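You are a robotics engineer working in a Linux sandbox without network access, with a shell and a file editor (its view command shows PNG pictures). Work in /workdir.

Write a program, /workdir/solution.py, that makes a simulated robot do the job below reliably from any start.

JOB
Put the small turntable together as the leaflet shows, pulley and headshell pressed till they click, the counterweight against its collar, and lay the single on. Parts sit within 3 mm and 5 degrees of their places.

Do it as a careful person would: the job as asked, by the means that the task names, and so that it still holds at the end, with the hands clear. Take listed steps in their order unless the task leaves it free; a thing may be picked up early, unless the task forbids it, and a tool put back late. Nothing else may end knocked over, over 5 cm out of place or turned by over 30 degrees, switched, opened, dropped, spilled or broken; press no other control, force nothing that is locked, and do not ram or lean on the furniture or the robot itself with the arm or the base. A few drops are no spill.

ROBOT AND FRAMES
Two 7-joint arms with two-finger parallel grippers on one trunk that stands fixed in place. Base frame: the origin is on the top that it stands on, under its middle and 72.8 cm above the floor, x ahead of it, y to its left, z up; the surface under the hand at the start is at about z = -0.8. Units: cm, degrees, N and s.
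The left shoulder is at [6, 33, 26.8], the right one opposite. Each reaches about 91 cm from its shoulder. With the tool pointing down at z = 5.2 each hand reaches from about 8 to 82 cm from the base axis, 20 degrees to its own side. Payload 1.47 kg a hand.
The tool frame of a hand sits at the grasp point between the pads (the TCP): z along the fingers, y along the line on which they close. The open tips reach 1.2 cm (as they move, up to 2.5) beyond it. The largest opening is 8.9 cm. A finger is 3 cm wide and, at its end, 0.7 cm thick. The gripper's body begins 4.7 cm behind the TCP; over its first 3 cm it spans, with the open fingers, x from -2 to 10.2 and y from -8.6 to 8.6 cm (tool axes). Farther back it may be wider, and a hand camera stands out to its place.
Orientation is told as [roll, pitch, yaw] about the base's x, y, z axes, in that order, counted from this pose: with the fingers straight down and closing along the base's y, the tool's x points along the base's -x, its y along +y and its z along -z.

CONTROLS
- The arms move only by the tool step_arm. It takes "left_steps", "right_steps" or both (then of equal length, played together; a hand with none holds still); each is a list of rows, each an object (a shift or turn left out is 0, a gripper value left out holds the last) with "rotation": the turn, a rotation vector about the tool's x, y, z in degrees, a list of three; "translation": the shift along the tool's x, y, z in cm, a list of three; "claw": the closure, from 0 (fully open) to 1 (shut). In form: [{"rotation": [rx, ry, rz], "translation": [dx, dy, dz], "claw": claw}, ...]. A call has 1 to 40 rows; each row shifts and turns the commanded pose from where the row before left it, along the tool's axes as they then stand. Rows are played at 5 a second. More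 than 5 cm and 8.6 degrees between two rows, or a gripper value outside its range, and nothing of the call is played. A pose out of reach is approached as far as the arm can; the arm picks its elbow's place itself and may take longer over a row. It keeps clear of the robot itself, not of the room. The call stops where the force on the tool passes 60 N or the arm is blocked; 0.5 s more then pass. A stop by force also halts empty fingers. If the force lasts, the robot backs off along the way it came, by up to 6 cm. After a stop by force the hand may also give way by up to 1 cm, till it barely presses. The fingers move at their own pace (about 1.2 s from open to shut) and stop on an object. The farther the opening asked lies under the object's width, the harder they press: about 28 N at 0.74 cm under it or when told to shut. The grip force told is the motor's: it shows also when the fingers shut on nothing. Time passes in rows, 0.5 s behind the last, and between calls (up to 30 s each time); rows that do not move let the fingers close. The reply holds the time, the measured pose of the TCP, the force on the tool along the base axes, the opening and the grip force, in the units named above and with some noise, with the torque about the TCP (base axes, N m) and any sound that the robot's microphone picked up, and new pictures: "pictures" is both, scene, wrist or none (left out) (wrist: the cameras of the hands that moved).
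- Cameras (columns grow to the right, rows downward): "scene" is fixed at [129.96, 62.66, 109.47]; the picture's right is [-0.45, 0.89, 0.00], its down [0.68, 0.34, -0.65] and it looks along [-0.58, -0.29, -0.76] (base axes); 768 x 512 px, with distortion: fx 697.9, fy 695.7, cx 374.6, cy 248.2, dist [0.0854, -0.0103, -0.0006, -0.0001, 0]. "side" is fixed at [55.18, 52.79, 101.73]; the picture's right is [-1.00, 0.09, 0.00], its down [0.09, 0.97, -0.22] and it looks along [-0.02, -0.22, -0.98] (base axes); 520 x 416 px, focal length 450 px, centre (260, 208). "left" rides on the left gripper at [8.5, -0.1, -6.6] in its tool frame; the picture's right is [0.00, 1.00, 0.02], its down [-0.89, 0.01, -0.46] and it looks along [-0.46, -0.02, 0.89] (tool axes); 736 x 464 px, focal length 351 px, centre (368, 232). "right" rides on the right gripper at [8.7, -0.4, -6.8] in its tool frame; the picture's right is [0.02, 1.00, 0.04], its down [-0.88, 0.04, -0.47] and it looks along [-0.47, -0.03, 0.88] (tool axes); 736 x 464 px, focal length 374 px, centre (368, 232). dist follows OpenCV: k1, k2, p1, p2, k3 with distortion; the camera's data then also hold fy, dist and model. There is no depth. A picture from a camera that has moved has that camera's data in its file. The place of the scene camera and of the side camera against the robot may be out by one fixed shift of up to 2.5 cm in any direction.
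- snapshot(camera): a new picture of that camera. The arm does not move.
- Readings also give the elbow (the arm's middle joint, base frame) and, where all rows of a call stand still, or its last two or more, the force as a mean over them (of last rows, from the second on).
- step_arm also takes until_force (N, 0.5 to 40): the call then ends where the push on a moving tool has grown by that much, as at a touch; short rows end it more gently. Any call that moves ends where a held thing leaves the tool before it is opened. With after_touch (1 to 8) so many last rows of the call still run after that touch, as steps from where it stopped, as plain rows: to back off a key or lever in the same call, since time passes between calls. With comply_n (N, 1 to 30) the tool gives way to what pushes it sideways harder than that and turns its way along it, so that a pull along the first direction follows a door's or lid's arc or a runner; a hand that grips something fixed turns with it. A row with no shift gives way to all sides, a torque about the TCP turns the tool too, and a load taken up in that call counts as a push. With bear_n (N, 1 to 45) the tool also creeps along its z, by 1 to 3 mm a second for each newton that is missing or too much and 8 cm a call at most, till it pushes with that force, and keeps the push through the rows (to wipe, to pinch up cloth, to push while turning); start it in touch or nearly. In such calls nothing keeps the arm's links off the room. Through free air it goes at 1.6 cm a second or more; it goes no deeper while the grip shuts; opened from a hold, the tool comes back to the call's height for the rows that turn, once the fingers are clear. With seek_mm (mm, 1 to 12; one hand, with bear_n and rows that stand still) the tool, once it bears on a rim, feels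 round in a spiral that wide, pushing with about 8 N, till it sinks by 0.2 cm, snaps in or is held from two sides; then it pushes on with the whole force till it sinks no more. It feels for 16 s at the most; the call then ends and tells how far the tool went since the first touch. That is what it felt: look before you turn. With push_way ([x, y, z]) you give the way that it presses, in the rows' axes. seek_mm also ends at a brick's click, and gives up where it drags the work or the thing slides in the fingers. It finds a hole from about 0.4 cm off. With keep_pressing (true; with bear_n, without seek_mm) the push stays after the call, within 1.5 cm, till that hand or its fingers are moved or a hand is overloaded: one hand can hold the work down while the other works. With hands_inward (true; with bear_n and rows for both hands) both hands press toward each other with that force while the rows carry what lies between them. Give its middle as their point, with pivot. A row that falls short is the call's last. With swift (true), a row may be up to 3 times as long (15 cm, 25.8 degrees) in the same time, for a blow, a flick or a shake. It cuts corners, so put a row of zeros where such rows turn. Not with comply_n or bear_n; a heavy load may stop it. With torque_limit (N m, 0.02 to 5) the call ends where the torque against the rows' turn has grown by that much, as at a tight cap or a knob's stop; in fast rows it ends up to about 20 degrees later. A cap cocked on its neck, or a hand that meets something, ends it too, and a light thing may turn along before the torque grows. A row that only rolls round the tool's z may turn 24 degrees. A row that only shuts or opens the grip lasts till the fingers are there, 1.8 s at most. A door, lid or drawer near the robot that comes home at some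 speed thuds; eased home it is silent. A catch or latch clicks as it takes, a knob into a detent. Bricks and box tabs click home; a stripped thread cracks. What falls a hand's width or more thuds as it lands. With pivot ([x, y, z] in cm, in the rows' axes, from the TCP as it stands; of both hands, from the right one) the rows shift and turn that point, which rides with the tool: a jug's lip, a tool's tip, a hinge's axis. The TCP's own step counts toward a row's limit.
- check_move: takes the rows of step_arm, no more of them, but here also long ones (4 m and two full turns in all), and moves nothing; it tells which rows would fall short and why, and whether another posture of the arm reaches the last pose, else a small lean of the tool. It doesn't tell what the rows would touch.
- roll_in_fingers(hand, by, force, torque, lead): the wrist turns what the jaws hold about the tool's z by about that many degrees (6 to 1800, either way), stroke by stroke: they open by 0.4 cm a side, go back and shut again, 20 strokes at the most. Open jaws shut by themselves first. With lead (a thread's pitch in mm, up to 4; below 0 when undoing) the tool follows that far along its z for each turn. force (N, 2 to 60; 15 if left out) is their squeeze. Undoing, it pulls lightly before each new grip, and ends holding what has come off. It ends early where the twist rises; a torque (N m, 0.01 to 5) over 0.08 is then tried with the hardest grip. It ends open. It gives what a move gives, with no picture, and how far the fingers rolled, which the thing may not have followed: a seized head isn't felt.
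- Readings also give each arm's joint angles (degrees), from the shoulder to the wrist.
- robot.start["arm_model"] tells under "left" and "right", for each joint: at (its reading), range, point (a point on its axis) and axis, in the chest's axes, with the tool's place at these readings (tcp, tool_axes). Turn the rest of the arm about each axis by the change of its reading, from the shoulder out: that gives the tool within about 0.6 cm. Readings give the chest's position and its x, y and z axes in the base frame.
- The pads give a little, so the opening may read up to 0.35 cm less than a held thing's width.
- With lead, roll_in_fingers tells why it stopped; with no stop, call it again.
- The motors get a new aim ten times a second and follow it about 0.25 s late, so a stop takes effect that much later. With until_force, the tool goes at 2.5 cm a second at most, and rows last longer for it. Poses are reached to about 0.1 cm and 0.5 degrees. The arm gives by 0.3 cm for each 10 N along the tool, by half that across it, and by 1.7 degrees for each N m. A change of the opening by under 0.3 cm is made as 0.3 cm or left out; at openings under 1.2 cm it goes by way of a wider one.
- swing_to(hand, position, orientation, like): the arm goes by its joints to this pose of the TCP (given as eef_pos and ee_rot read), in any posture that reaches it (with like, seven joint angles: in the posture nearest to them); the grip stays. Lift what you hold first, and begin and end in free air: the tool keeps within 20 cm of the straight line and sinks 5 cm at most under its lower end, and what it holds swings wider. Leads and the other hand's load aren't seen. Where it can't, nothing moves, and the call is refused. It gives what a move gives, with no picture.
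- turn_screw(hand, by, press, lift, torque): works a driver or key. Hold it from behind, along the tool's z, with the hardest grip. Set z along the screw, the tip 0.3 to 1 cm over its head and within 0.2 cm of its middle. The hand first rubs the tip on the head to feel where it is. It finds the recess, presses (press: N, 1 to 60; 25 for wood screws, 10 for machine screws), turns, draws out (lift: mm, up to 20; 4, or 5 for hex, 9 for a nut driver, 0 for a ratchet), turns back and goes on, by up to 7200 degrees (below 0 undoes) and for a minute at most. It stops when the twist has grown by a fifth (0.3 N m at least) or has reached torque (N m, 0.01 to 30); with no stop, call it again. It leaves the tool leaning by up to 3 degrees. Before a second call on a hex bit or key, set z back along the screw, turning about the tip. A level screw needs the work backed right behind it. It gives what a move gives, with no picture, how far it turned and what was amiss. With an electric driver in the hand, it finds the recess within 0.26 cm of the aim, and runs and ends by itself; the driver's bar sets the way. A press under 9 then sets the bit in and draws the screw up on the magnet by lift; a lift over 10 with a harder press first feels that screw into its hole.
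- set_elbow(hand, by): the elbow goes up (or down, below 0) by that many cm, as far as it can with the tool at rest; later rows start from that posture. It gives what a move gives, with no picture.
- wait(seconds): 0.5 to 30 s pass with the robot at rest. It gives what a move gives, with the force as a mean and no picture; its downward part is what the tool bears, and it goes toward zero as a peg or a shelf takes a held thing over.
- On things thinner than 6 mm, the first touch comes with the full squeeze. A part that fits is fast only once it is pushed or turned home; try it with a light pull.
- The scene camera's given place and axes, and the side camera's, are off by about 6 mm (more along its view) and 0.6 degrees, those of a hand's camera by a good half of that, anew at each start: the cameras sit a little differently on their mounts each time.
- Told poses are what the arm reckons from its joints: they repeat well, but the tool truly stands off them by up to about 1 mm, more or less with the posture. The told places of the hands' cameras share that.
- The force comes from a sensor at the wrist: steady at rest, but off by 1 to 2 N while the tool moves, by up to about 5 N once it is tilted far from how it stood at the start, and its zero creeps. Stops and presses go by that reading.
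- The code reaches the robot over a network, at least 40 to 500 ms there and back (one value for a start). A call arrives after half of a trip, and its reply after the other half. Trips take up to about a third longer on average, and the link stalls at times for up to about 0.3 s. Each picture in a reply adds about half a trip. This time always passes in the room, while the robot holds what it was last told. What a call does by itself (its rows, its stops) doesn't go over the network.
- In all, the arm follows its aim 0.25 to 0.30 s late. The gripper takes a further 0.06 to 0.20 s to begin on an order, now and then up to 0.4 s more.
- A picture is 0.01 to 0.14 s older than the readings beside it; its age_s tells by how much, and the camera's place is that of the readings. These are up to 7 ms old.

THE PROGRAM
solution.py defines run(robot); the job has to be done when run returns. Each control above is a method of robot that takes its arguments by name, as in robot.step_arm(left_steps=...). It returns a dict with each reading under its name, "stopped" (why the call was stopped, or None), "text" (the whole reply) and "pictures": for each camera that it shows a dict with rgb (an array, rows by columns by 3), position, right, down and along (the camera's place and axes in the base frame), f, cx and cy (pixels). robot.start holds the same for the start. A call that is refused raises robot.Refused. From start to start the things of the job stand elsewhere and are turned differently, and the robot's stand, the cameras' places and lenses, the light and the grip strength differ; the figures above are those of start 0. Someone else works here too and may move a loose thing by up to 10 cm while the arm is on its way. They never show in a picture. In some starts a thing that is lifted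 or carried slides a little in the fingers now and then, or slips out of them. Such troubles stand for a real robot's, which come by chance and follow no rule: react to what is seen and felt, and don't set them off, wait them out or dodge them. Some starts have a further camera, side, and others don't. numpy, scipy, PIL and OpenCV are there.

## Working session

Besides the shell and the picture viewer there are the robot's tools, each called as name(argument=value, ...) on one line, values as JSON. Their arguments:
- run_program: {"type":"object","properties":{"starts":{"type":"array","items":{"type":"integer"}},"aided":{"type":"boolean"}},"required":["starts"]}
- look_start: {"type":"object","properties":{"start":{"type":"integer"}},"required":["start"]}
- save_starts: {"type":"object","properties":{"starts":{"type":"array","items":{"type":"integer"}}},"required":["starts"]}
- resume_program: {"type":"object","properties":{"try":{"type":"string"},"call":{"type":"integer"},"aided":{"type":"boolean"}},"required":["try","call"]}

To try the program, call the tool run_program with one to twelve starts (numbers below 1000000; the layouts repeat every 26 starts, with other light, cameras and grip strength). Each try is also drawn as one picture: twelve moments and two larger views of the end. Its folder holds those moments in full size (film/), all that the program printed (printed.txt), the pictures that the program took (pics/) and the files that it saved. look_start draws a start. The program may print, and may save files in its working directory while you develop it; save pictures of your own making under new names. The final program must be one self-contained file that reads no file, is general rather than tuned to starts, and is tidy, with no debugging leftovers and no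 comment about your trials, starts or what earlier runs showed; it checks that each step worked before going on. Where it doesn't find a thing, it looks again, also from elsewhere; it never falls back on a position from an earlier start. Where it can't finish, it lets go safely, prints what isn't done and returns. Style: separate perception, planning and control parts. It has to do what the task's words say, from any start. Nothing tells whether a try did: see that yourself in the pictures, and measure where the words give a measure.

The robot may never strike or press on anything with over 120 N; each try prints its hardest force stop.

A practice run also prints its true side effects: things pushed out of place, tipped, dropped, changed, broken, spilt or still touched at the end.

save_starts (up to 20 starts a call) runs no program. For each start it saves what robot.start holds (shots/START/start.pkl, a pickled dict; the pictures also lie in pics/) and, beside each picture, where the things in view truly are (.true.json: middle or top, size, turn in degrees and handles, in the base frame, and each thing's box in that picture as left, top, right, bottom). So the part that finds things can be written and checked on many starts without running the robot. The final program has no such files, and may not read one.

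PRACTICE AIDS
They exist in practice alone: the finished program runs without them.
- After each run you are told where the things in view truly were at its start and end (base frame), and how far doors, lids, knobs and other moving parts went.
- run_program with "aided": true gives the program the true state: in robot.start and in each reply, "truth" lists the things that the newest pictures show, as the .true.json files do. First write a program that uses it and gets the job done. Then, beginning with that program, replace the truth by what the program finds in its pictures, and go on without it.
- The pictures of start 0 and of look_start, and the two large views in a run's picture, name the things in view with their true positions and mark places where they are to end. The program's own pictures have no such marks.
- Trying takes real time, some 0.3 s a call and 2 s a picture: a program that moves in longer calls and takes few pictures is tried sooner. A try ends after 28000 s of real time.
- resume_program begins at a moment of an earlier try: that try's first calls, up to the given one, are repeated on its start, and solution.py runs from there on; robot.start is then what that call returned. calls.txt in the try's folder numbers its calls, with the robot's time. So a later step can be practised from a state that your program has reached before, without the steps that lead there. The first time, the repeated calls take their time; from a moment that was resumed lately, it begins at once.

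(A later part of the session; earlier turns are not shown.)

```bash
cd /workdir && cat build.sh && wc -l src/*.py dev/*.py
```

```text
#!/bin/bash
cd /workdir; cat src/[0-9]*.py > dev/lib.py; cat src/[0-9]*.py "$@" > solution.py
    99 src/00_head.py
   175 src/10_solids.py
   176 src/12_models.py
   256 src/20_vision.py
    64 src/30_search.py
   176 src/32_parts.py
   160 src/40_kinematics.py
    48 src/42_views.py
    72 src/45_grasps.py
    85 src/60_arm.py
    33 dev/base0.py
    21 dev/base1.py
    34 dev/dbg.py
    21 dev/e1.py
    51 dev/e2.py
    65 dev/e3.py
   108 dev/e4.py
    21 dev/e5.py
    31 dev/kin0.py
  1311 dev/lib.py
    28 dev/off.py
    25 dev/rect.py
    41 dev/viz.py
  3101 total
```

```bash
cd /workdir && cat src/00_head.py src/10_solids.py src/12_models.py
```

```text
"""Assembles the small turntable in the order of its leaflet and lays the single on.

Lengths are in cm, angles in degrees, forces in N; poses are 4 x 4 matrices in the base frame.
The file has five parts: geometry, models, perception, planning and control.
"""

from copy import copy
from dataclasses import dataclass, field
from functools import lru_cache
from itertools import combinations, product

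import cv2
import numpy as np
from scipy.optimize import least_squares
from scipy.spatial.transform import Rotation

# ======================================================================================
# Geometry
# ======================================================================================

X, Y, Z = np.eye(3)


def unit(v):
    v = np.asarray(v, float)
    return v / np.maximum(np.linalg.norm(v, axis=-1, keepdims=True), 1e-12)


def pose(rotation=None, position=(0, 0, 0)):
    result = np.eye(4)
    if rotation is not None:
        result[:3, :3] = rotation
    result[:3, 3] = position
    return result


def shift(vector):
    return pose(None, vector)


def rotation_of(vector):
    """Rotation matrix of a rotation vector in degrees."""
    return cv2.Rodrigues(np.radians(np.asarray(vector, float)))[0]


def vector_of(rotation):
    """Rotation vector in degrees of a rotation matrix or pose."""
    return Rotation.from_matrix(rotation[:3, :3]).as_rotvec(degrees=True)


def turn(axis, angle, about=(0, 0, 0)):
    rotation = rotation_of(unit(axis) * angle)
    return pose(rotation, about - rotation @ about)


def inverse(frame):
    return pose(frame[:3, :3].T, -frame[:3, :3].T @ frame[:3, 3])


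def carry(frame, points):
    """Points given in a frame, expressed in that frame's parent."""
    return np.asarray(points, float) @ frame[:3, :3].T + frame[:3, 3]


def heading(vector):
    return np.degrees(np.arctan2(vector[1], vector[0]))


def toward(angle):
    return np.array([np.cos(np.radians(angle)), np.sin(np.radians(angle)), 0.0])


def wrapped(angle):
    return (angle + 180) % 360 - 180


def angle_between(a, b):
    return np.degrees(np.arccos(np.clip(unit(a) @ unit(b), -1, 1)))


def aligning(a, b, about=(0, 0, 0)):
    """The shortest turn that takes direction a to direction b."""
    axis = np.cross(a, b)
    if np.linalg.norm(axis) < 1e-9:
        axis = np.cross(a, Y if abs(unit(a)[1]) < 0.9 else X)
    return turn(axis, angle_between(a, b), about)


def between(start, end, share):
    """The pose at a share of the straight way from start to end."""
    rotation = rotation_of(share * vector_of(end @ inverse(start))) @ start[:3, :3]
    return pose(rotation, start[:3, 3] + share * (end[:3, 3] - start[:3, 3]))


def separation(a, b):
    """Distance and angle between two poses."""
    return np.linalg.norm(a[:3, 3] - b[:3, 3]), np.linalg.norm(vector_of(inverse(a) @ b))


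# ======================================================================================
# Models: the parts, their holders and the hand, made of blocks and rods
# ======================================================================================


class Solid:
    """A convex piece of a body. Its rim points each lie between two faces."""

    CREASE_WEIGHT = 0.25

    def __init__(self, frame, half, paint, bevel, traced):
        self.frame, self.unframe = frame, inverse(frame)
        self.half, self.paint, self.bevel, self.traced = np.array(half), paint, bevel, traced
        self.reach = np.linalg.norm(self.half)
        self.rim = self.face_a = self.face_b = None

    def moved(self, frame):
        twin = copy(self)
        twin.frame, twin.unframe = frame @ self.frame, self.unframe @ inverse(frame)
        return twin

    def outline(self, eye):
        """Edge points seen from the eye, their outward normals and their weights."""
        sight = eye - self.rim
        sees_a = (sight * self.face_a).sum(1) > self.bevel
        sees_b = (sight * self.face_b).sum(1) > self.bevel
        seen = sees_a | sees_b
        crease = (sees_a & sees_b)[seen, None]
        face_a, face_b = self.face_a[seen], self.face_b[seen]
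        normals = unit(np.cross(np.cross(face_a, face_b), sight[seen]))
        corner = unit(face_a + face_b)
        normals *= np.sign((normals * np.where(crease, face_a, corner)).sum(1))[:, None]
        points = self.rim[seen] + self.bevel * np.where(crease, corner, normals)
        return points, normals, np.where(crease[:, 0], self.CREASE_WEIGHT, 1.0)

    @staticmethod
    def _slab(start, rays, half):
        rays = np.where(np.abs(rays) < 1e-9, 1e-9, rays)
        a, b = (-half - start) / rays, (half - start) / rays
        return np.minimum(a, b), np.maximum(a, b)

    @staticmethod
    def _spread(half_length):
        count = int(np.clip(half_length / 0.07, 2, 12 + 2 * half_length))
        return (2 * (np.arange(count) + 0.5) / count - 1) * half_length


class Block(Solid):
    def __init__(self, low, high, paint, bevel=0.0, traced=True, frame=None):
        low, high = np.minimum(low, high), np.maximum(low, high)
        frame = (np.eye(4) if frame is None else frame) @ shift((low + high) / 2)
        super().__init__(frame, (high - low) / 2, paint, bevel, traced)
        core, axes, rows = self.half - bevel, np.eye(3), []
        for along, sign_a, sign_b in product(range(3), (-1, 1), (-1, 1)):
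            a, b = sign_a * axes[along - 2], sign_b * axes[along - 1]
            rows += [((a + b) * core + s * axes[along], a, b) for s in self._spread(core[along])]
        self.rim, self.face_a, self.face_b = np.array(rows).transpose(1, 0, 2)

    def entry(self, eye, rays):
        """How far along each ray the solid begins (infinite for a miss)."""
        near, far = self._slab(eye, rays, self.half)
        near, far = near.max(1), far.min(1)
        return np.where((near < far) & (near > 0), near, np.inf)

    def distance(self, points):
        over = np.abs(points) - self.half
        return np.linalg.norm(np.maximum(over, 0), axis=1) + np.minimum(over.max(1), 0)


class Rod(Solid):
    def __init__(self, base, axis, span, radius, paint, bevel=0.04, traced=True):
        frame = shift(base + np.mean(span) * axis) @ aligning(Z, axis)
        super().__init__(frame, (radius, radius, (span[1] - span[0]) / 2), paint, bevel, traced)
        self.radius = radius
        angles = self._spread(np.pi * radius) / radius
        if radius > 0.5:
            angles = np.r_[angles, angles + np.pi / len(angles)]
        out = np.tile(np.c_[np.cos(angles), np.sin(angles), 0 * angles], (2, 1))
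        cap = np.repeat([Z, -Z], len(angles), axis=0)
        self.rim, self.face_a, self.face_b = (out + cap) * (self.half - bevel), out, cap

    def outline(self, eye):
        points, normals, weights = super().outline(eye)
        away = np.hypot(*eye[:2])
        if away <= self.radius or self.half[2] < 0.1:
            return points, normals, weights
        spread = np.degrees(np.arccos(self.radius / away))
        heights = self._spread(self.half[2] - self.bevel)
        sides = np.repeat([toward(heading(eye) + s * spread) for s in (-1, 1)], len(heights), 0)
        flanks = sides * self.radius + np.outer(np.tile(heights, 2), Z)
        return np.r_[points, flanks], np.r_[normals, sides], np.r_[weights, np.ones(len(sides))]

    def entry(self, eye, rays):
        near, far = self._slab(eye[2], rays[:, 2], self.half[2])
        a = np.maximum((rays[:, :2] ** 2).sum(1), 1e-12)
        b = rays[:, :2] @ eye[:2]
        square = b * b - a * (eye[:2] @ eye[:2] - self.radius ** 2)
        root = np.sqrt(np.maximum(square, 0))
        near, far = np.maximum(near, (-b - root) / a), np.minimum(far, (-b + root) / a)
        return np.where((square > 0) & (near < far) & (near > 0), near, np.inf)

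    def distance(self, points):
        over = np.c_[np.hypot(points[:, 0], points[:, 1]), np.abs(points[:, 2])] - self.half[1:]
        return np.linalg.norm(np.maximum(over, 0), axis=1) + np.minimum(over.max(1), 0)


class Spot(Rod):
    """A round mark on a face: a label or the mouth of a hole."""

    def __init__(self, centre, normal, radius, paint):
        super().__init__(np.array(centre, float), normal, (0, 0.002 / radius), radius, paint, 0)

    def outline(self, eye):
        front = (self.face_b[:, 2] > 0) & (unit(eye)[2] > 0.2)
        points, out = self.rim[front], self.face_a[front]
        normals = unit(np.cross(np.cross(Z, out), eye - points))
        return points, normals, np.ones(len(points))


@dataclass
class Body:
    """A rigid thing at a pose."""

    name: str
    solids: tuple
    frame: np.ndarray = field(default_factory=pose)

    @property
    def position(self):
        return self.frame[:3, 3]

    @property
    def up(self):
        return self.frame[:3, 2]

    @property
    def middle(self):
        """The centre of its main solid."""
        return carry(self.frame, self.solids[0].frame[:3, 3])

    @property
    def extent(self):
        """Half the length of its longest solid."""
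        return max(solid.half.max() for solid in self.solids)

    def at(self, frame):
        return Body(self.name, self.solids, frame)

    def distance(self, points):
        local = carry(inverse(self.frame), points)
        return np.min([s.distance(carry(s.unframe, local)) for s in self.solids], axis=0)


def joined(bodies):
    """The bodies as one, with the first one's name and frame."""
    base = inverse(bodies[0].frame)
    solids = tuple(solid.moved(base @ body.frame) for body in bodies for solid in body.solids)
    return Body(bodies[0].name, solids, bodies[0].frame)


@lru_cache(maxsize=None)
def skin(solids):
    """Points spread over the surface of solids."""
    patches = []
    for solid in solids:
        spacing = np.clip(solid.reach / 5, 0.4, 1.3)
        counts = np.ceil(2 * solid.half / spacing).astype(int) + 1
        grid = np.array(list(product(*(np.linspace(-1, 1, n) for n in counts))))
        grid = grid[np.abs(grid).max(1) == 1]
        if isinstance(solid, Rod):
            grid[:, :2] = unit(grid[:, :2]) * np.abs(grid[:, :2]).max(1, keepdims=True)
        patches.append(carry(solid.frame, grid * solid.half))
    return np.concatenate(patches)


ORIGIN = np.zeros(3)

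# Seats in the plinth's frame, whose origin lies under its middle.
DECK = 4.2
BEARING = np.array([-3.5, 0.0, 5.6])
IDLER_POST = np.array([-6.91, -2.39, 5.9])
MOTOR = np.array([-8.77, -3.69, 5.6])
ARM_POST = np.array([9.5, 6.2, 6.8])
ARM_REST = np.array([9.5, -2.8, 0.0])

# The tone arm's frame: origin under its pivot, x along the tube toward the headshell.
TUBE = np.array([0.0, 0.0, 2.4])
COLLAR_FACE, STUB_END, TUBE_END, PLUG_END = -1.6, -4.0, 11.2, 12.0

# The hub's frame has its origin under its disc; the headshell's lies in its socket's mouth.
HUB_HEIGHT, SHAFT_LENGTH, SPINDLE_TOP = 1.6, 1.5, 3.7
PLATTER_HEIGHT = 1.0
HEADSHELL_FOOT = -1.25

# Holders in the board's frame, whose origin lies in the middle of its top.
BOARD_HALF, BOARD_HEIGHT = np.array([39.0, 15.0]), 0.9
PLATTER_STAND = np.array([-24.2, -3.8, 2.2])
SINGLE_STAND = np.array([25.8, -3.8, 2.5])
ARM_STAND = np.array([-36.2, -2.9, 2.6])
HUB_STAND = np.array([20.45, 11.2, 1.6])
CRADLE = np.array([-10.9, 11.2, 0.0])
STAND_RADIUS = 3.0


def post(top, radius, paint, foot=DECK, **options):
    return Rod(top, Z, (foot - top[2], 0), radius, paint, **options)


SOLIDS = {
    "plinth": (
        Block((-13, -9.5, 4.1), (13, 9.5, DECK), "cream"),
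        Block((-13.5, -10, 0), (13.5, 10, 4.1), "wood", traced=False),
        post(BEARING, 0.9, "brass"),
        Spot(BEARING, Z, 0.43, "hole"),
        post(IDLER_POST, 0.6, "steel"),
        Rod(IDLER_POST, Z, (-0.2, 1.1), 0.25, "steel", 0.12),
        post(MOTOR, 1.0, "black"),
        Rod(MOTOR, Z, (-0.2, 1.0), 0.2, "steel", 0.1),
        post(ARM_POST, 1.4, "black", DECK - 0.15, bevel=0.15),
        Rod(ARM_POST, Z, (-0.2, 1.9), 0.4, "steel", 0.15),
        Block(ARM_REST + (-0.5, -0.5, DECK), ARM_REST + (0.5, 0.5, 8.2), "black"),
        Block(ARM_REST + (-0.9, -0.5, 8.0), ARM_REST + (0.9, 0.5, 9.8), "black", traced=False),
    ),
    "pulley": (
        Rod(ORIGIN, Z, (0, 1.4), 0.7, "brass", 0.1),
        Spot(ORIGIN, -Z, 0.25, "hole"),
    ),
    "idler": (
        Rod(ORIGIN, Z, (0, 1.0), 1.5, "black", 0.08),
        Spot(Z, Z, 0.8, "white"),
        Spot(Z, Z, 0.26, "hole"),
    ),
    "hub": (
        Rod(ORIGIN, Z, (0, HUB_HEIGHT), 2.6, "steel", 0.08),
        Rod(ORIGIN, Z, (1.3, SPINDLE_TOP), 0.35, "steel", 0.2),
        Rod(ORIGIN, Z, (-SHAFT_LENGTH, 0.2), 0.4, "steel", 0.1),
    ),
    "platter": (
        Rod(ORIGIN, Z, (0, PLATTER_HEIGHT), 7.5, "teal", 0.08),
        Spot(PLATTER_HEIGHT * Z, Z, 0.38, "hole"),
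    ),
    "tone arm": (
        Rod(ORIGIN, Z, (0, 3.0), 1.1, "black", 0.1),
        Rod(TUBE, X, (0, TUBE_END), 0.4, "steel"),
        Rod(TUBE, X, (TUBE_END - 0.2, PLUG_END), 0.25, "brass", 0.1),
        Rod(TUBE, X, (COLLAR_FACE, 0), 0.6, "black"),
        Rod(TUBE, X, (STUB_END, 0), 0.35, "steel", 0.1),
    ),
    "counterweight": (
        Rod(ORIGIN, Z, (-0.8, 0.8), 1.2, "brass", 0.08),
        Spot(0.8 * Z, Z, 0.39, "hole"),
        Spot(-0.8 * Z, -Z, 0.39, "hole"),
    ),
    "headshell": (
        Block((1.0, -0.79, 0.07), (4.16, 0.79, 0.33), "black"),
        Rod(ORIGIN, X, (0, 1.2), 0.55, "black"),
        Block((1.68, -0.7, HEADSHELL_FOOT), (3.88, 0.7, 0.07), "yellow", 0.05),
        Rod(np.array([3.0, 0.75, 0.22]), unit((0, 0.75, 0.16)), (0, 0.8), 0.11, "steel"),
        Rod(np.array([3.0, 1.5, 0.38]), unit((0, 0.6, 0.42)), (0, 0.75), 0.11, "steel"),
    ),
    "adaptor": (
        Rod(ORIGIN, Z, (0, 1.4), 1.85, "steel", 0.08),
        Spot(1.4 * Z, Z, 0.39, "hole"),
    ),
    "single": (
        Rod(ORIGIN, Z, (0, 0.18), 8.75, "black"),
        Spot(0.18 * Z, Z, 4.33, "orange"),
        Spot(0.18 * Z, Z, 1.9, "hole"),
    ),
    "board": (
        Block((*-BOARD_HALF + 0.4, -0.05), (*BOARD_HALF - 0.4, 0), "red"),
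        Block((*-BOARD_HALF, -BOARD_HEIGHT), (*BOARD_HALF, -0.06), "wood", traced=False),
        post(PLATTER_STAND, STAND_RADIUS, "wood", 0, traced=False),
        Rod(PLATTER_STAND, Z, (0, 0.8), 0.3, "wood", traced=False),
        post(SINGLE_STAND, STAND_RADIUS, "wood", 0, traced=False),
        Rod(SINGLE_STAND, Z, (0, 0.6), 1.8, "wood"),
        post(ARM_STAND, 1.4, "wood", 0),
        Rod(ARM_STAND, Z, (0, 1.9), 0.4, "wood", traced=False),
        Block(ARM_STAND + (-0.9, 8.3, -2.6), ARM_STAND + (0.9, 9.3, 3.0), "wood", traced=False),
        post(HUB_STAND, 1.3, "wood", 0),
        Block(CRADLE + (-1.5, -1.1, 0), CRADLE + (-1.1, 1.1, 0.55), "wood"),
        Block(CRADLE + (1.1, -1.1, 0), CRADLE + (1.5, 1.1, 0.55), "wood"),
    ),
    "table": (Block((-70, -70, -5), (60, 40, -BOARD_HEIGHT), "wood", traced=False),),
    "leaflet": (Block((-45, -12, 0), (40, 0, 30), "white", traced=False,
                      frame=shift((0, -17, -BOARD_HEIGHT)) @ turn(X, 24)),),
}


def model(name, frame):
    return Body(name, SOLIDS[name], frame)


class Scene:
    """What is known of the things: their poses, and which parts are on the plinth."""

    def __init__(self):
        self.bodies, self.assembled = {}, ["plinth"]

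    def __getitem__(self, name):
        return self.bodies[name]

    def __contains__(self, name):
        return name in self.bodies

    def put(self, *bodies):
        for body in bodies:
            self.bodies[body.name] = body
            if body.name == "board":
                self.put(model("table", body.frame), model("leaflet", body.frame))

    def forget(self, name):
        self.bodies.pop(name, None)

    def others(self, *names):
        return [body for name, body in self.bodies.items() if name not in names]

    def assembly(self):
        return joined([self[name] for name in self.assembled])

    def move_assembly(self, frame):
        change = frame @ inverse(self["plinth"].frame)
        self.put(*(self[name].at(change @ self[name].frame) for name in self.assembled))


MAX_OPENING = 8.89


def tip_reach(opening):
    """How far the fingertips stand beyond the TCP; they swing on 5.5 cm links."""
    return np.sqrt(5.5 ** 2 - (opening / 2 - 0.9) ** 2) - 3.0


@lru_cache(maxsize=None)
def hand_solids(opening):
    """The fingers (first six), then the knuckles, housing and camera, in the tool frame."""
    pad, tip = opening / 2, tip_reach(opening)
    knuckle = np.interp(opening, (0, 2.2, 5.3, MAX_OPENING), (5.1, 6.15, 7.5, 8.6))
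    knuckle_z = np.interp(opening, (0, 2.2, 5.3, MAX_OPENING), (-4.0, -4.3, -5.1, -6.5))
    pieces = [((-1.5, pad, tip - 3.9), (1.5, pad + 0.65, tip)),
              ((-1.0, pad + 0.6, tip - 3.9), (1.0, pad + 1.35, tip - 1.15)),
              ((-1.7, pad + 0.3, -5.0), (1.7, pad + 1.8, tip - 3.9)),
              ((-1.5, pad + 1.5, -6.0), (1.5, pad + 3.0, tip - 5.4)),
              ((-1.0, 3.0, -8.0), (1.0, knuckle, knuckle_z))]
    boxes = [(np.multiply(low, (1, side, 1)), np.multiply(high, (1, side, 1)))
             for low, high in pieces for side in (-1, 1)]
    boxes += [((-2.4, -5.15, -15), (3.9, 5.15, -4.7)), ((-5.8, -2.2, -15), (-2.0, 2.2, -7.8)),
              ((6.8, -2.6, -10.5), (12.0, 2.6, -5.6)), ((3.5, -1.0, -13), (8.0, 1.0, -9.0))]
    return tuple(Block(low, high, "black", traced=False) for low, high in boxes)
```

```bash
cd /workdir && cat src/20_vision.py src/30_search.py
```

```text
# ======================================================================================
# Perception: pictures, and fitting the models' edges to them
# ======================================================================================


class Mount:
    """What is learnt of a camera: the error of its told place, and the hues it gives the deck."""

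    def __init__(self):
        self.correction, self.deck = np.eye(4), None


class View:
    """One picture with its camera, and the fingers that stand in it."""

    def __init__(self, picture, mount, fingers=()):
        self.rgb = np.ascontiguousarray(picture["rgb"][..., :3], np.uint8)
        self.smooth = cv2.GaussianBlur(self.rgb.astype(np.float32), (0, 0), 0.7)
        axes = np.column_stack([picture[key] for key in ("right", "down", "along")])
        self.told = pose(Rotation.from_matrix(axes).as_matrix(), picture["position"])
        self.focal = np.array([picture["f"], picture.get("fy", picture["f"])])
        self.centre = np.array([picture["cx"], picture["cy"]]) - 0.5
        self.distortion = picture.get("dist")
        self.size = np.array(self.rgb.shape[1::-1])
        self.mount, self.fingers = mount, list(fingers)
        self.maps = None

    @property
    def frame(self):
        return self.told @ self.mount.correction

    @property
    def eye(self):
        return self.frame[:3, 3]

    def project(self, points):
        local = carry(inverse(self.frame), points)
        flat = np.clip(local[..., :2] / np.maximum(local[..., 2:], 1e-3), -3, 3)
        if self.distortion is not None:
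            k1, k2, p1, p2, k3 = self.distortion
            x, y = flat[..., :1], flat[..., 1:]
            r2 = np.minimum(x * x + y * y, 1.5)
            flat = flat * (1 + r2 * (k1 + r2 * (k2 + r2 * k3)) + 2 * (p1 * y + p2 * x))
            flat = flat + r2 * np.array([p2, p1])
        return flat * self.focal + self.centre

    def shows(self, pixels, border=3):
        return np.all((pixels >= border) & (pixels <= self.size - 1 - border), axis=-1)

    def scale(self, point):
        """Pixels per cm at a point."""
        return self.focal[0] / np.linalg.norm(point - self.eye)


def sample(image, pixels):
    """The image's values at a two-dimensional array of pixel positions."""
    return cv2.remap(image, pixels.astype(np.float32), None, cv2.INTER_LINEAR,
                     borderMode=cv2.BORDER_REPLICATE)


def cast(eye, rays, bodies):
    """For unit rays from the eye: the distance to the first solid met, and its paint."""
    depth, paint = np.full(len(rays), np.inf), np.full(len(rays), "", "U8")
    axis = unit(rays.sum(0))
    spread = np.arccos(np.clip((rays @ axis).min(initial=1), -1, 1))
    for body in bodies:
        for solid in body.solids:
            frame = body.frame @ solid.frame
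            offset = frame[:3, 3] - eye
            away = np.sqrt(offset @ offset)
            if away > solid.reach:
                if offset @ axis < away * np.cos(min(spread + np.arcsin(solid.reach / away), 3)):
                    continue
            hit = solid.entry(-offset @ frame[:3, :3], rays @ frame[:3, :3])
            nearer = hit < depth
            depth[nearer], paint[nearer] = hit[nearer], solid.paint
    return depth, paint


def visible_edges(body, eye, others=()):
    """The body's edge points that can show from the eye, with normals and weights."""
    pieces = []
    for solid in body.solids:
        if solid.traced:
            frame = body.frame @ solid.frame
            points, normals, weights = solid.outline(carry(inverse(frame), eye))
            pieces.append((carry(frame, points), normals @ frame[:3, :3].T, weights,
                           np.full(len(points), solid.paint, "U8"),
                           np.full((len(points), 1), 0.02 + 0.45 * solid.bevel)))
    points, normals, weights, paints, nudges = map(np.concatenate, zip(*pieces))
    away = np.linalg.norm(points - eye, axis=1)
    rays = unit(points + nudges * normals - eye)
    depth, behind = cast(eye, rays, [body, *others])
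    keep = (depth > away - 0.12) & ~((paints == "black") & (behind == "black"))
    for side in (-0.12, 0.12) if others else ():
        keep &= cast(eye, unit(points + side * normals - eye), others)[0] > away - 0.5
    return points[keep], normals[keep], weights[keep]


@dataclass
class EdgeMatch:
    """Model edge points of one view and how far off (px) the picture's edges lie."""

    points: np.ndarray
    slopes: np.ndarray
    weights: np.ndarray
    offsets: np.ndarray
    clarity: np.ndarray


def match_edges(view, edges, reach):
    """Looks along each edge point's normal, within reach (px), for the picture's edge."""
    points, normals, weights = edges
    inside = view.shows(view.project(points))
    points, normals, weights = points[inside], normals[inside], weights[inside]
    if len(points) < 4:
        return None
    pixels = view.project(points)
    jacobian = np.stack([view.project(points + 0.01 * axis) - pixels for axis in (X, Y, Z)], 2)
    along = unit(np.einsum("nij,nj->ni", jacobian, np.cross(normals, points - view.eye)))
    across = along[:, ::-1] * (1, -1)
    steps = np.arange(-reach - 1.5, reach + 1.51, 0.5)
    line = pixels[:, None] + steps[:, None] * across[:, None]
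    left, middle, right = (sample(view.smooth, line + s * along[:, None]) for s in (-1, 0, 1))
    profile = (left + middle + right) / 3
    strength = np.linalg.norm(profile[:, 2:] - profile[:, :-2], axis=2)
    sideways = np.linalg.norm(right - left, axis=2)[:, 2:-2] / 2
    before, here, after = strength[:, :-2], strength[:, 1:-1], strength[:, 2:]
    clear = np.maximum(here - 1.5 * sideways - 2.0, 0)
    clear = clear / (clear + 6) * ((here >= before) & (here > after))
    rows = np.arange(len(points))
    best = rows, np.argmax(clear * np.exp(-0.7 * (steps[2:-2] / reach) ** 2), axis=1)
    bend = np.minimum(before[best] - 2 * here[best] + after[best], -1e-6)
    offsets = steps[2:-2][best[1]] + np.clip(0.25 * (before[best] - after[best]) / bend, -0.3, 0.3)
    slopes = np.einsum("ni,nij->nj", across, jacobian) / 0.01
    return EdgeMatch(points, slopes, weights, offsets, clear[best])


def twist_rows(match, frame):
    """How the edge offsets answer to a shift (cm) and turn (degrees) in a frame's axes."""
    moments = np.radians(np.cross(match.points - frame[:3, 3], match.slopes))
    return np.c_[match.slopes @ frame[:3, :3], moments @ frame[:3, :3]]


def twisted(twist):
    return pose(rotation_of(twist[3:]), twist[:3])


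def robust_step(rows, offsets, weights, freedom, so_far, tolerance):
    """The least-squares step that discounts outliers; freedom is each unknown's spread."""
    stiffness = 1 / np.maximum(freedom, 1e-4) ** 2
    step = np.zeros(rows.shape[1])
    for width in (3, 2, 1, 1):
        trust = weights / (1 + ((offsets - rows @ step) / (width * tolerance)) ** 2) ** 2
        weighted = rows.T * (trust / (4 * tolerance ** 2))
        step = np.linalg.solve(weighted @ rows + np.diag(stiffness),
                               weighted @ offsets - stiffness * so_far)
    return step


FREE = (1, 1, 1, 15, 15, 15)
LEVEL = (1, 1, 1, 0, 0, 15)
SLIDING = (1, 1, 0, 0, 0, 15)


def fit(body, views, freedom, others=(), reaches=(5, 3, 2, 1.5), axes=None):
    """Moves the body till its edges lie on the pictures'.

    Freedom tells how far it may shift and turn along the given axes (the base's by default).
    """
    frame = shift(body.middle) if axes is None else axes
    start, twist = inverse(frame) @ body.frame, np.zeros(6)
    for reach in reaches:
        matches = [match_edges(view, visible_edges(body, view.eye, [*others, *view.fingers]), reach)
                   for view in views]
        matches = [match for match in matches if match]
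        if not matches:
            break
        moved = frame @ shift(twist[:3])
        twist += robust_step(np.concatenate([twist_rows(m, moved) for m in matches]),
                             np.concatenate([m.offsets for m in matches]),
                             np.concatenate([m.weights * m.clarity for m in matches]),
                             np.array(freedom, float), twist, reach / 3)
        body = body.at(frame @ twisted(twist) @ start)
    return body


def edge_support(body, views, others=(), tolerance=1.0):
    """The share of the body's visible edges that the pictures confirm."""
    found = total = 0.0
    for view in views:
        match = match_edges(view, visible_edges(body, view.eye, [*others, *view.fingers]), 2)
        if match:
            close = np.exp(-0.5 * (match.offsets / tolerance) ** 2)
            found += match.weights @ (np.minimum(match.clarity / 0.4, 1) * close)
            total += match.weights.sum()
    return found / (total + 3)


def calibrate_by_texture(views):
    """Corrects the views' shared mount so that the rays to matched spots meet."""
    sift, matcher = cv2.SIFT_create(1500, contrastThreshold=0.02), cv2.BFMatcher()
    spots = [sift.detectAndCompute(cv2.cvtColor(v.rgb, cv2.COLOR_RGB2GRAY), None) for v in views]
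    pairs = np.array([(i, j, *spots[i][0][best.queryIdx].pt, *spots[j][0][best.trainIdx].pt)
                      for i, j in combinations(range(len(views)), 2)
                      if min(len(spots[i][0]), len(spots[j][0])) > 1
                      for best, second in matcher.knnMatch(spots[i][1], spots[j][1], k=2)
                      if best.distance < 0.7 * second.distance]).reshape(-1, 6)
    told = np.array([view.told for view in views])

    def misses(twist, pairs):
        frames, ends = told @ twisted(twist), []
        for index, pixels in ((pairs[:, 0], pairs[:, 2:4]), (pairs[:, 1], pairs[:, 4:])):
            frame = frames[index.astype(int)]
            local = np.c_[(pixels - 0.25 - views[0].centre) / views[0].focal, np.ones(len(pairs))]
            ends.append((frame[:, :3, 3], np.einsum("nij,nj->ni", frame[:, :3, :3], unit(local))))
        (eye_a, a), (eye_b, b) = ends
        base = eye_b - eye_a
        lever = np.sqrt((np.cross(a, base) ** 2 + np.cross(b, base) ** 2).sum(1) + 1e-9)
        return np.r_[views[0].focal[0] * (np.cross(a, b) * base).sum(1) / lever, twist]

    moved = np.linalg.norm(pairs[:, 2:4] - pairs[:, 4:], axis=1) > 3
    pairs = pairs[moved & (np.abs(misses(np.zeros(6), pairs)[:-6]) < 15)]
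    twist = np.zeros(6)
    for loss, width in (("soft_l1", 1.0), ("cauchy", 0.5)):
        twist = least_squares(misses, twist, args=(pairs,), loss=loss, f_scale=width).x
    views[0].mount.correction = twisted(twist)


def calibrate_by_edges(views, bodies, freedom, reaches=(3, 2, 1.5, 1.5), others=()):
    """Fits the views' shared mount and the bodies together; returns the moved bodies."""
    mount, bodies = views[0].mount, list(bodies)
    spreads = np.r_[np.ones(6), np.tile(freedom, len(bodies))]
    total = np.zeros(len(spreads))
    for reach in reaches:
        rows, offsets, weights = [], [], []
        for view, (index, body) in product(views, enumerate(bodies, 1)):
            around = [b for b in bodies if b is not body] + [*others, *view.fingers]
            match = match_edges(view, visible_edges(body, view.eye, around), reach)
            if match:
                block = np.zeros((len(match.points), len(spreads)))
                block[:, :6] = -twist_rows(match, view.frame)
                block[:, 6 * index:6 * index + 6] = twist_rows(match, shift(body.middle))
                rows.append(block)
                offsets.append(match.offsets)
                weights.append(match.weights * match.clarity)
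        if not rows:
            break
        step = robust_step(*map(np.concatenate, (rows, offsets, weights)), spreads, total, reach / 3)
        total += step
        mount.correction = mount.correction @ twisted(step[:6])
        bodies = [b.at(shift(b.middle) @ twisted(twist) @ shift(-b.middle) @ b.frame)
                  for b, twist in zip(bodies, step[6:].reshape(-1, 6))]
    return bodies


# ======================================================================================
# Perception: finding things
# ======================================================================================

COLOURS = {"red": (128, 68, 59), "cream": (217, 199, 165), "teal": (74, 143, 129),
           "orange": (212, 102, 66), "black": (56, 48, 43), "wood": (200, 156, 106),
           "brass": (170, 115, 40), "steel": (160, 140, 120), "hole": (40, 32, 25)}


def hues(rgb):
    """Red against green, green against blue, and brightness, on a log scale."""
    return (np.log(rgb + 15) @ [[1, 0, 0.2], [-1, 0.5, 0.2], [0, -0.5, 0.1]]).astype(np.float32)


def level_grid(centre, half, spacing):
    steps = np.arange(-round(half / spacing), round(half / spacing) + 1) * spacing
    return centre + steps[None, :, None] * X + steps[:, None, None] * Y


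def top_view(views, grid):
    """The colours that the views show at the points of a grid."""
    total, count = np.full(grid.shape, 1.2), np.full((*grid.shape[:2], 1), 0.01)
    for view in views:
        pixels = view.project(grid)
        seen = view.shows(pixels)[..., None]
        total, count = total + seen * sample(view.smooth, pixels), count + seen
    return total / count


def match_from_above(body, height, views, centre, reach, spacing, yaws):
    """The level pose at which a large body's colours, at a height, fit the views best."""
    top = body.solids[0]
    grid = level_grid(ORIGIN, top.reach + 2, spacing)
    _, paints = cast(1000 * Z, unit(grid.reshape(-1, 3) - 1000 * Z), [body.at(pose())])
    ground = COLOURS["wood" if top.paint == "red" else "red"]
    pattern = hues(np.array([COLOURS.get(p, ground) for p in paints]).reshape(grid.shape))
    margin = np.ones((2 * round(1.5 / spacing) + 1,) * 2)
    mask = cv2.dilate((paints != "").reshape(grid.shape[:2]).astype(np.uint8), margin)
    field_grid = level_grid(centre + height * Z, reach + top.reach, spacing)
    seen, middle, best = hues(top_view(views, field_grid)), len(grid) // 2, (None, -1.0)
    for yaw in yaws:
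        spin = cv2.getRotationMatrix2D((middle, middle), -float(yaw), 1)
        turned, turned_mask = (cv2.warpAffine(image, spin, mask.shape, flags=cv2.INTER_NEAREST)
                               for image in (pattern, mask))
        scores = cv2.matchTemplate(seen, turned, cv2.TM_CCOEFF_NORMED, mask=turned_mask)
        scores = np.where(np.abs(scores) <= 1, scores, 0)
        row, column = np.unravel_index(scores.argmax(), scores.shape)
        if scores[row, column] > best[1]:
            x, y, _ = field_grid[row + middle, column + middle]
            best = body.at(shift((x, y, centre[2])) @ turn(Z, yaw)), scores[row, column]
    return best


def find_board(views, centre, reach):
    """The board, told by its colour and by the discs and the deck that it carries."""
    deck = Body("deck", (Block((-9, -10, 0), (7, 2, 0.5), "cream"),))
    laden = joined([model("board", pose()), model("platter", shift(PLATTER_STAND)),
                    model("single", shift(SINGLE_STAND)), deck])
    found, _ = match_from_above(laden, 3, views, centre, reach, 1.5, range(0, 360, 8))
    yaws = heading(found.frame[:3, 0]) + np.arange(-7, 8)
    found, score = match_from_above(laden, 3, views, found.position, 8, 0.6, yaws)
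    return model("board", found.frame), score
```

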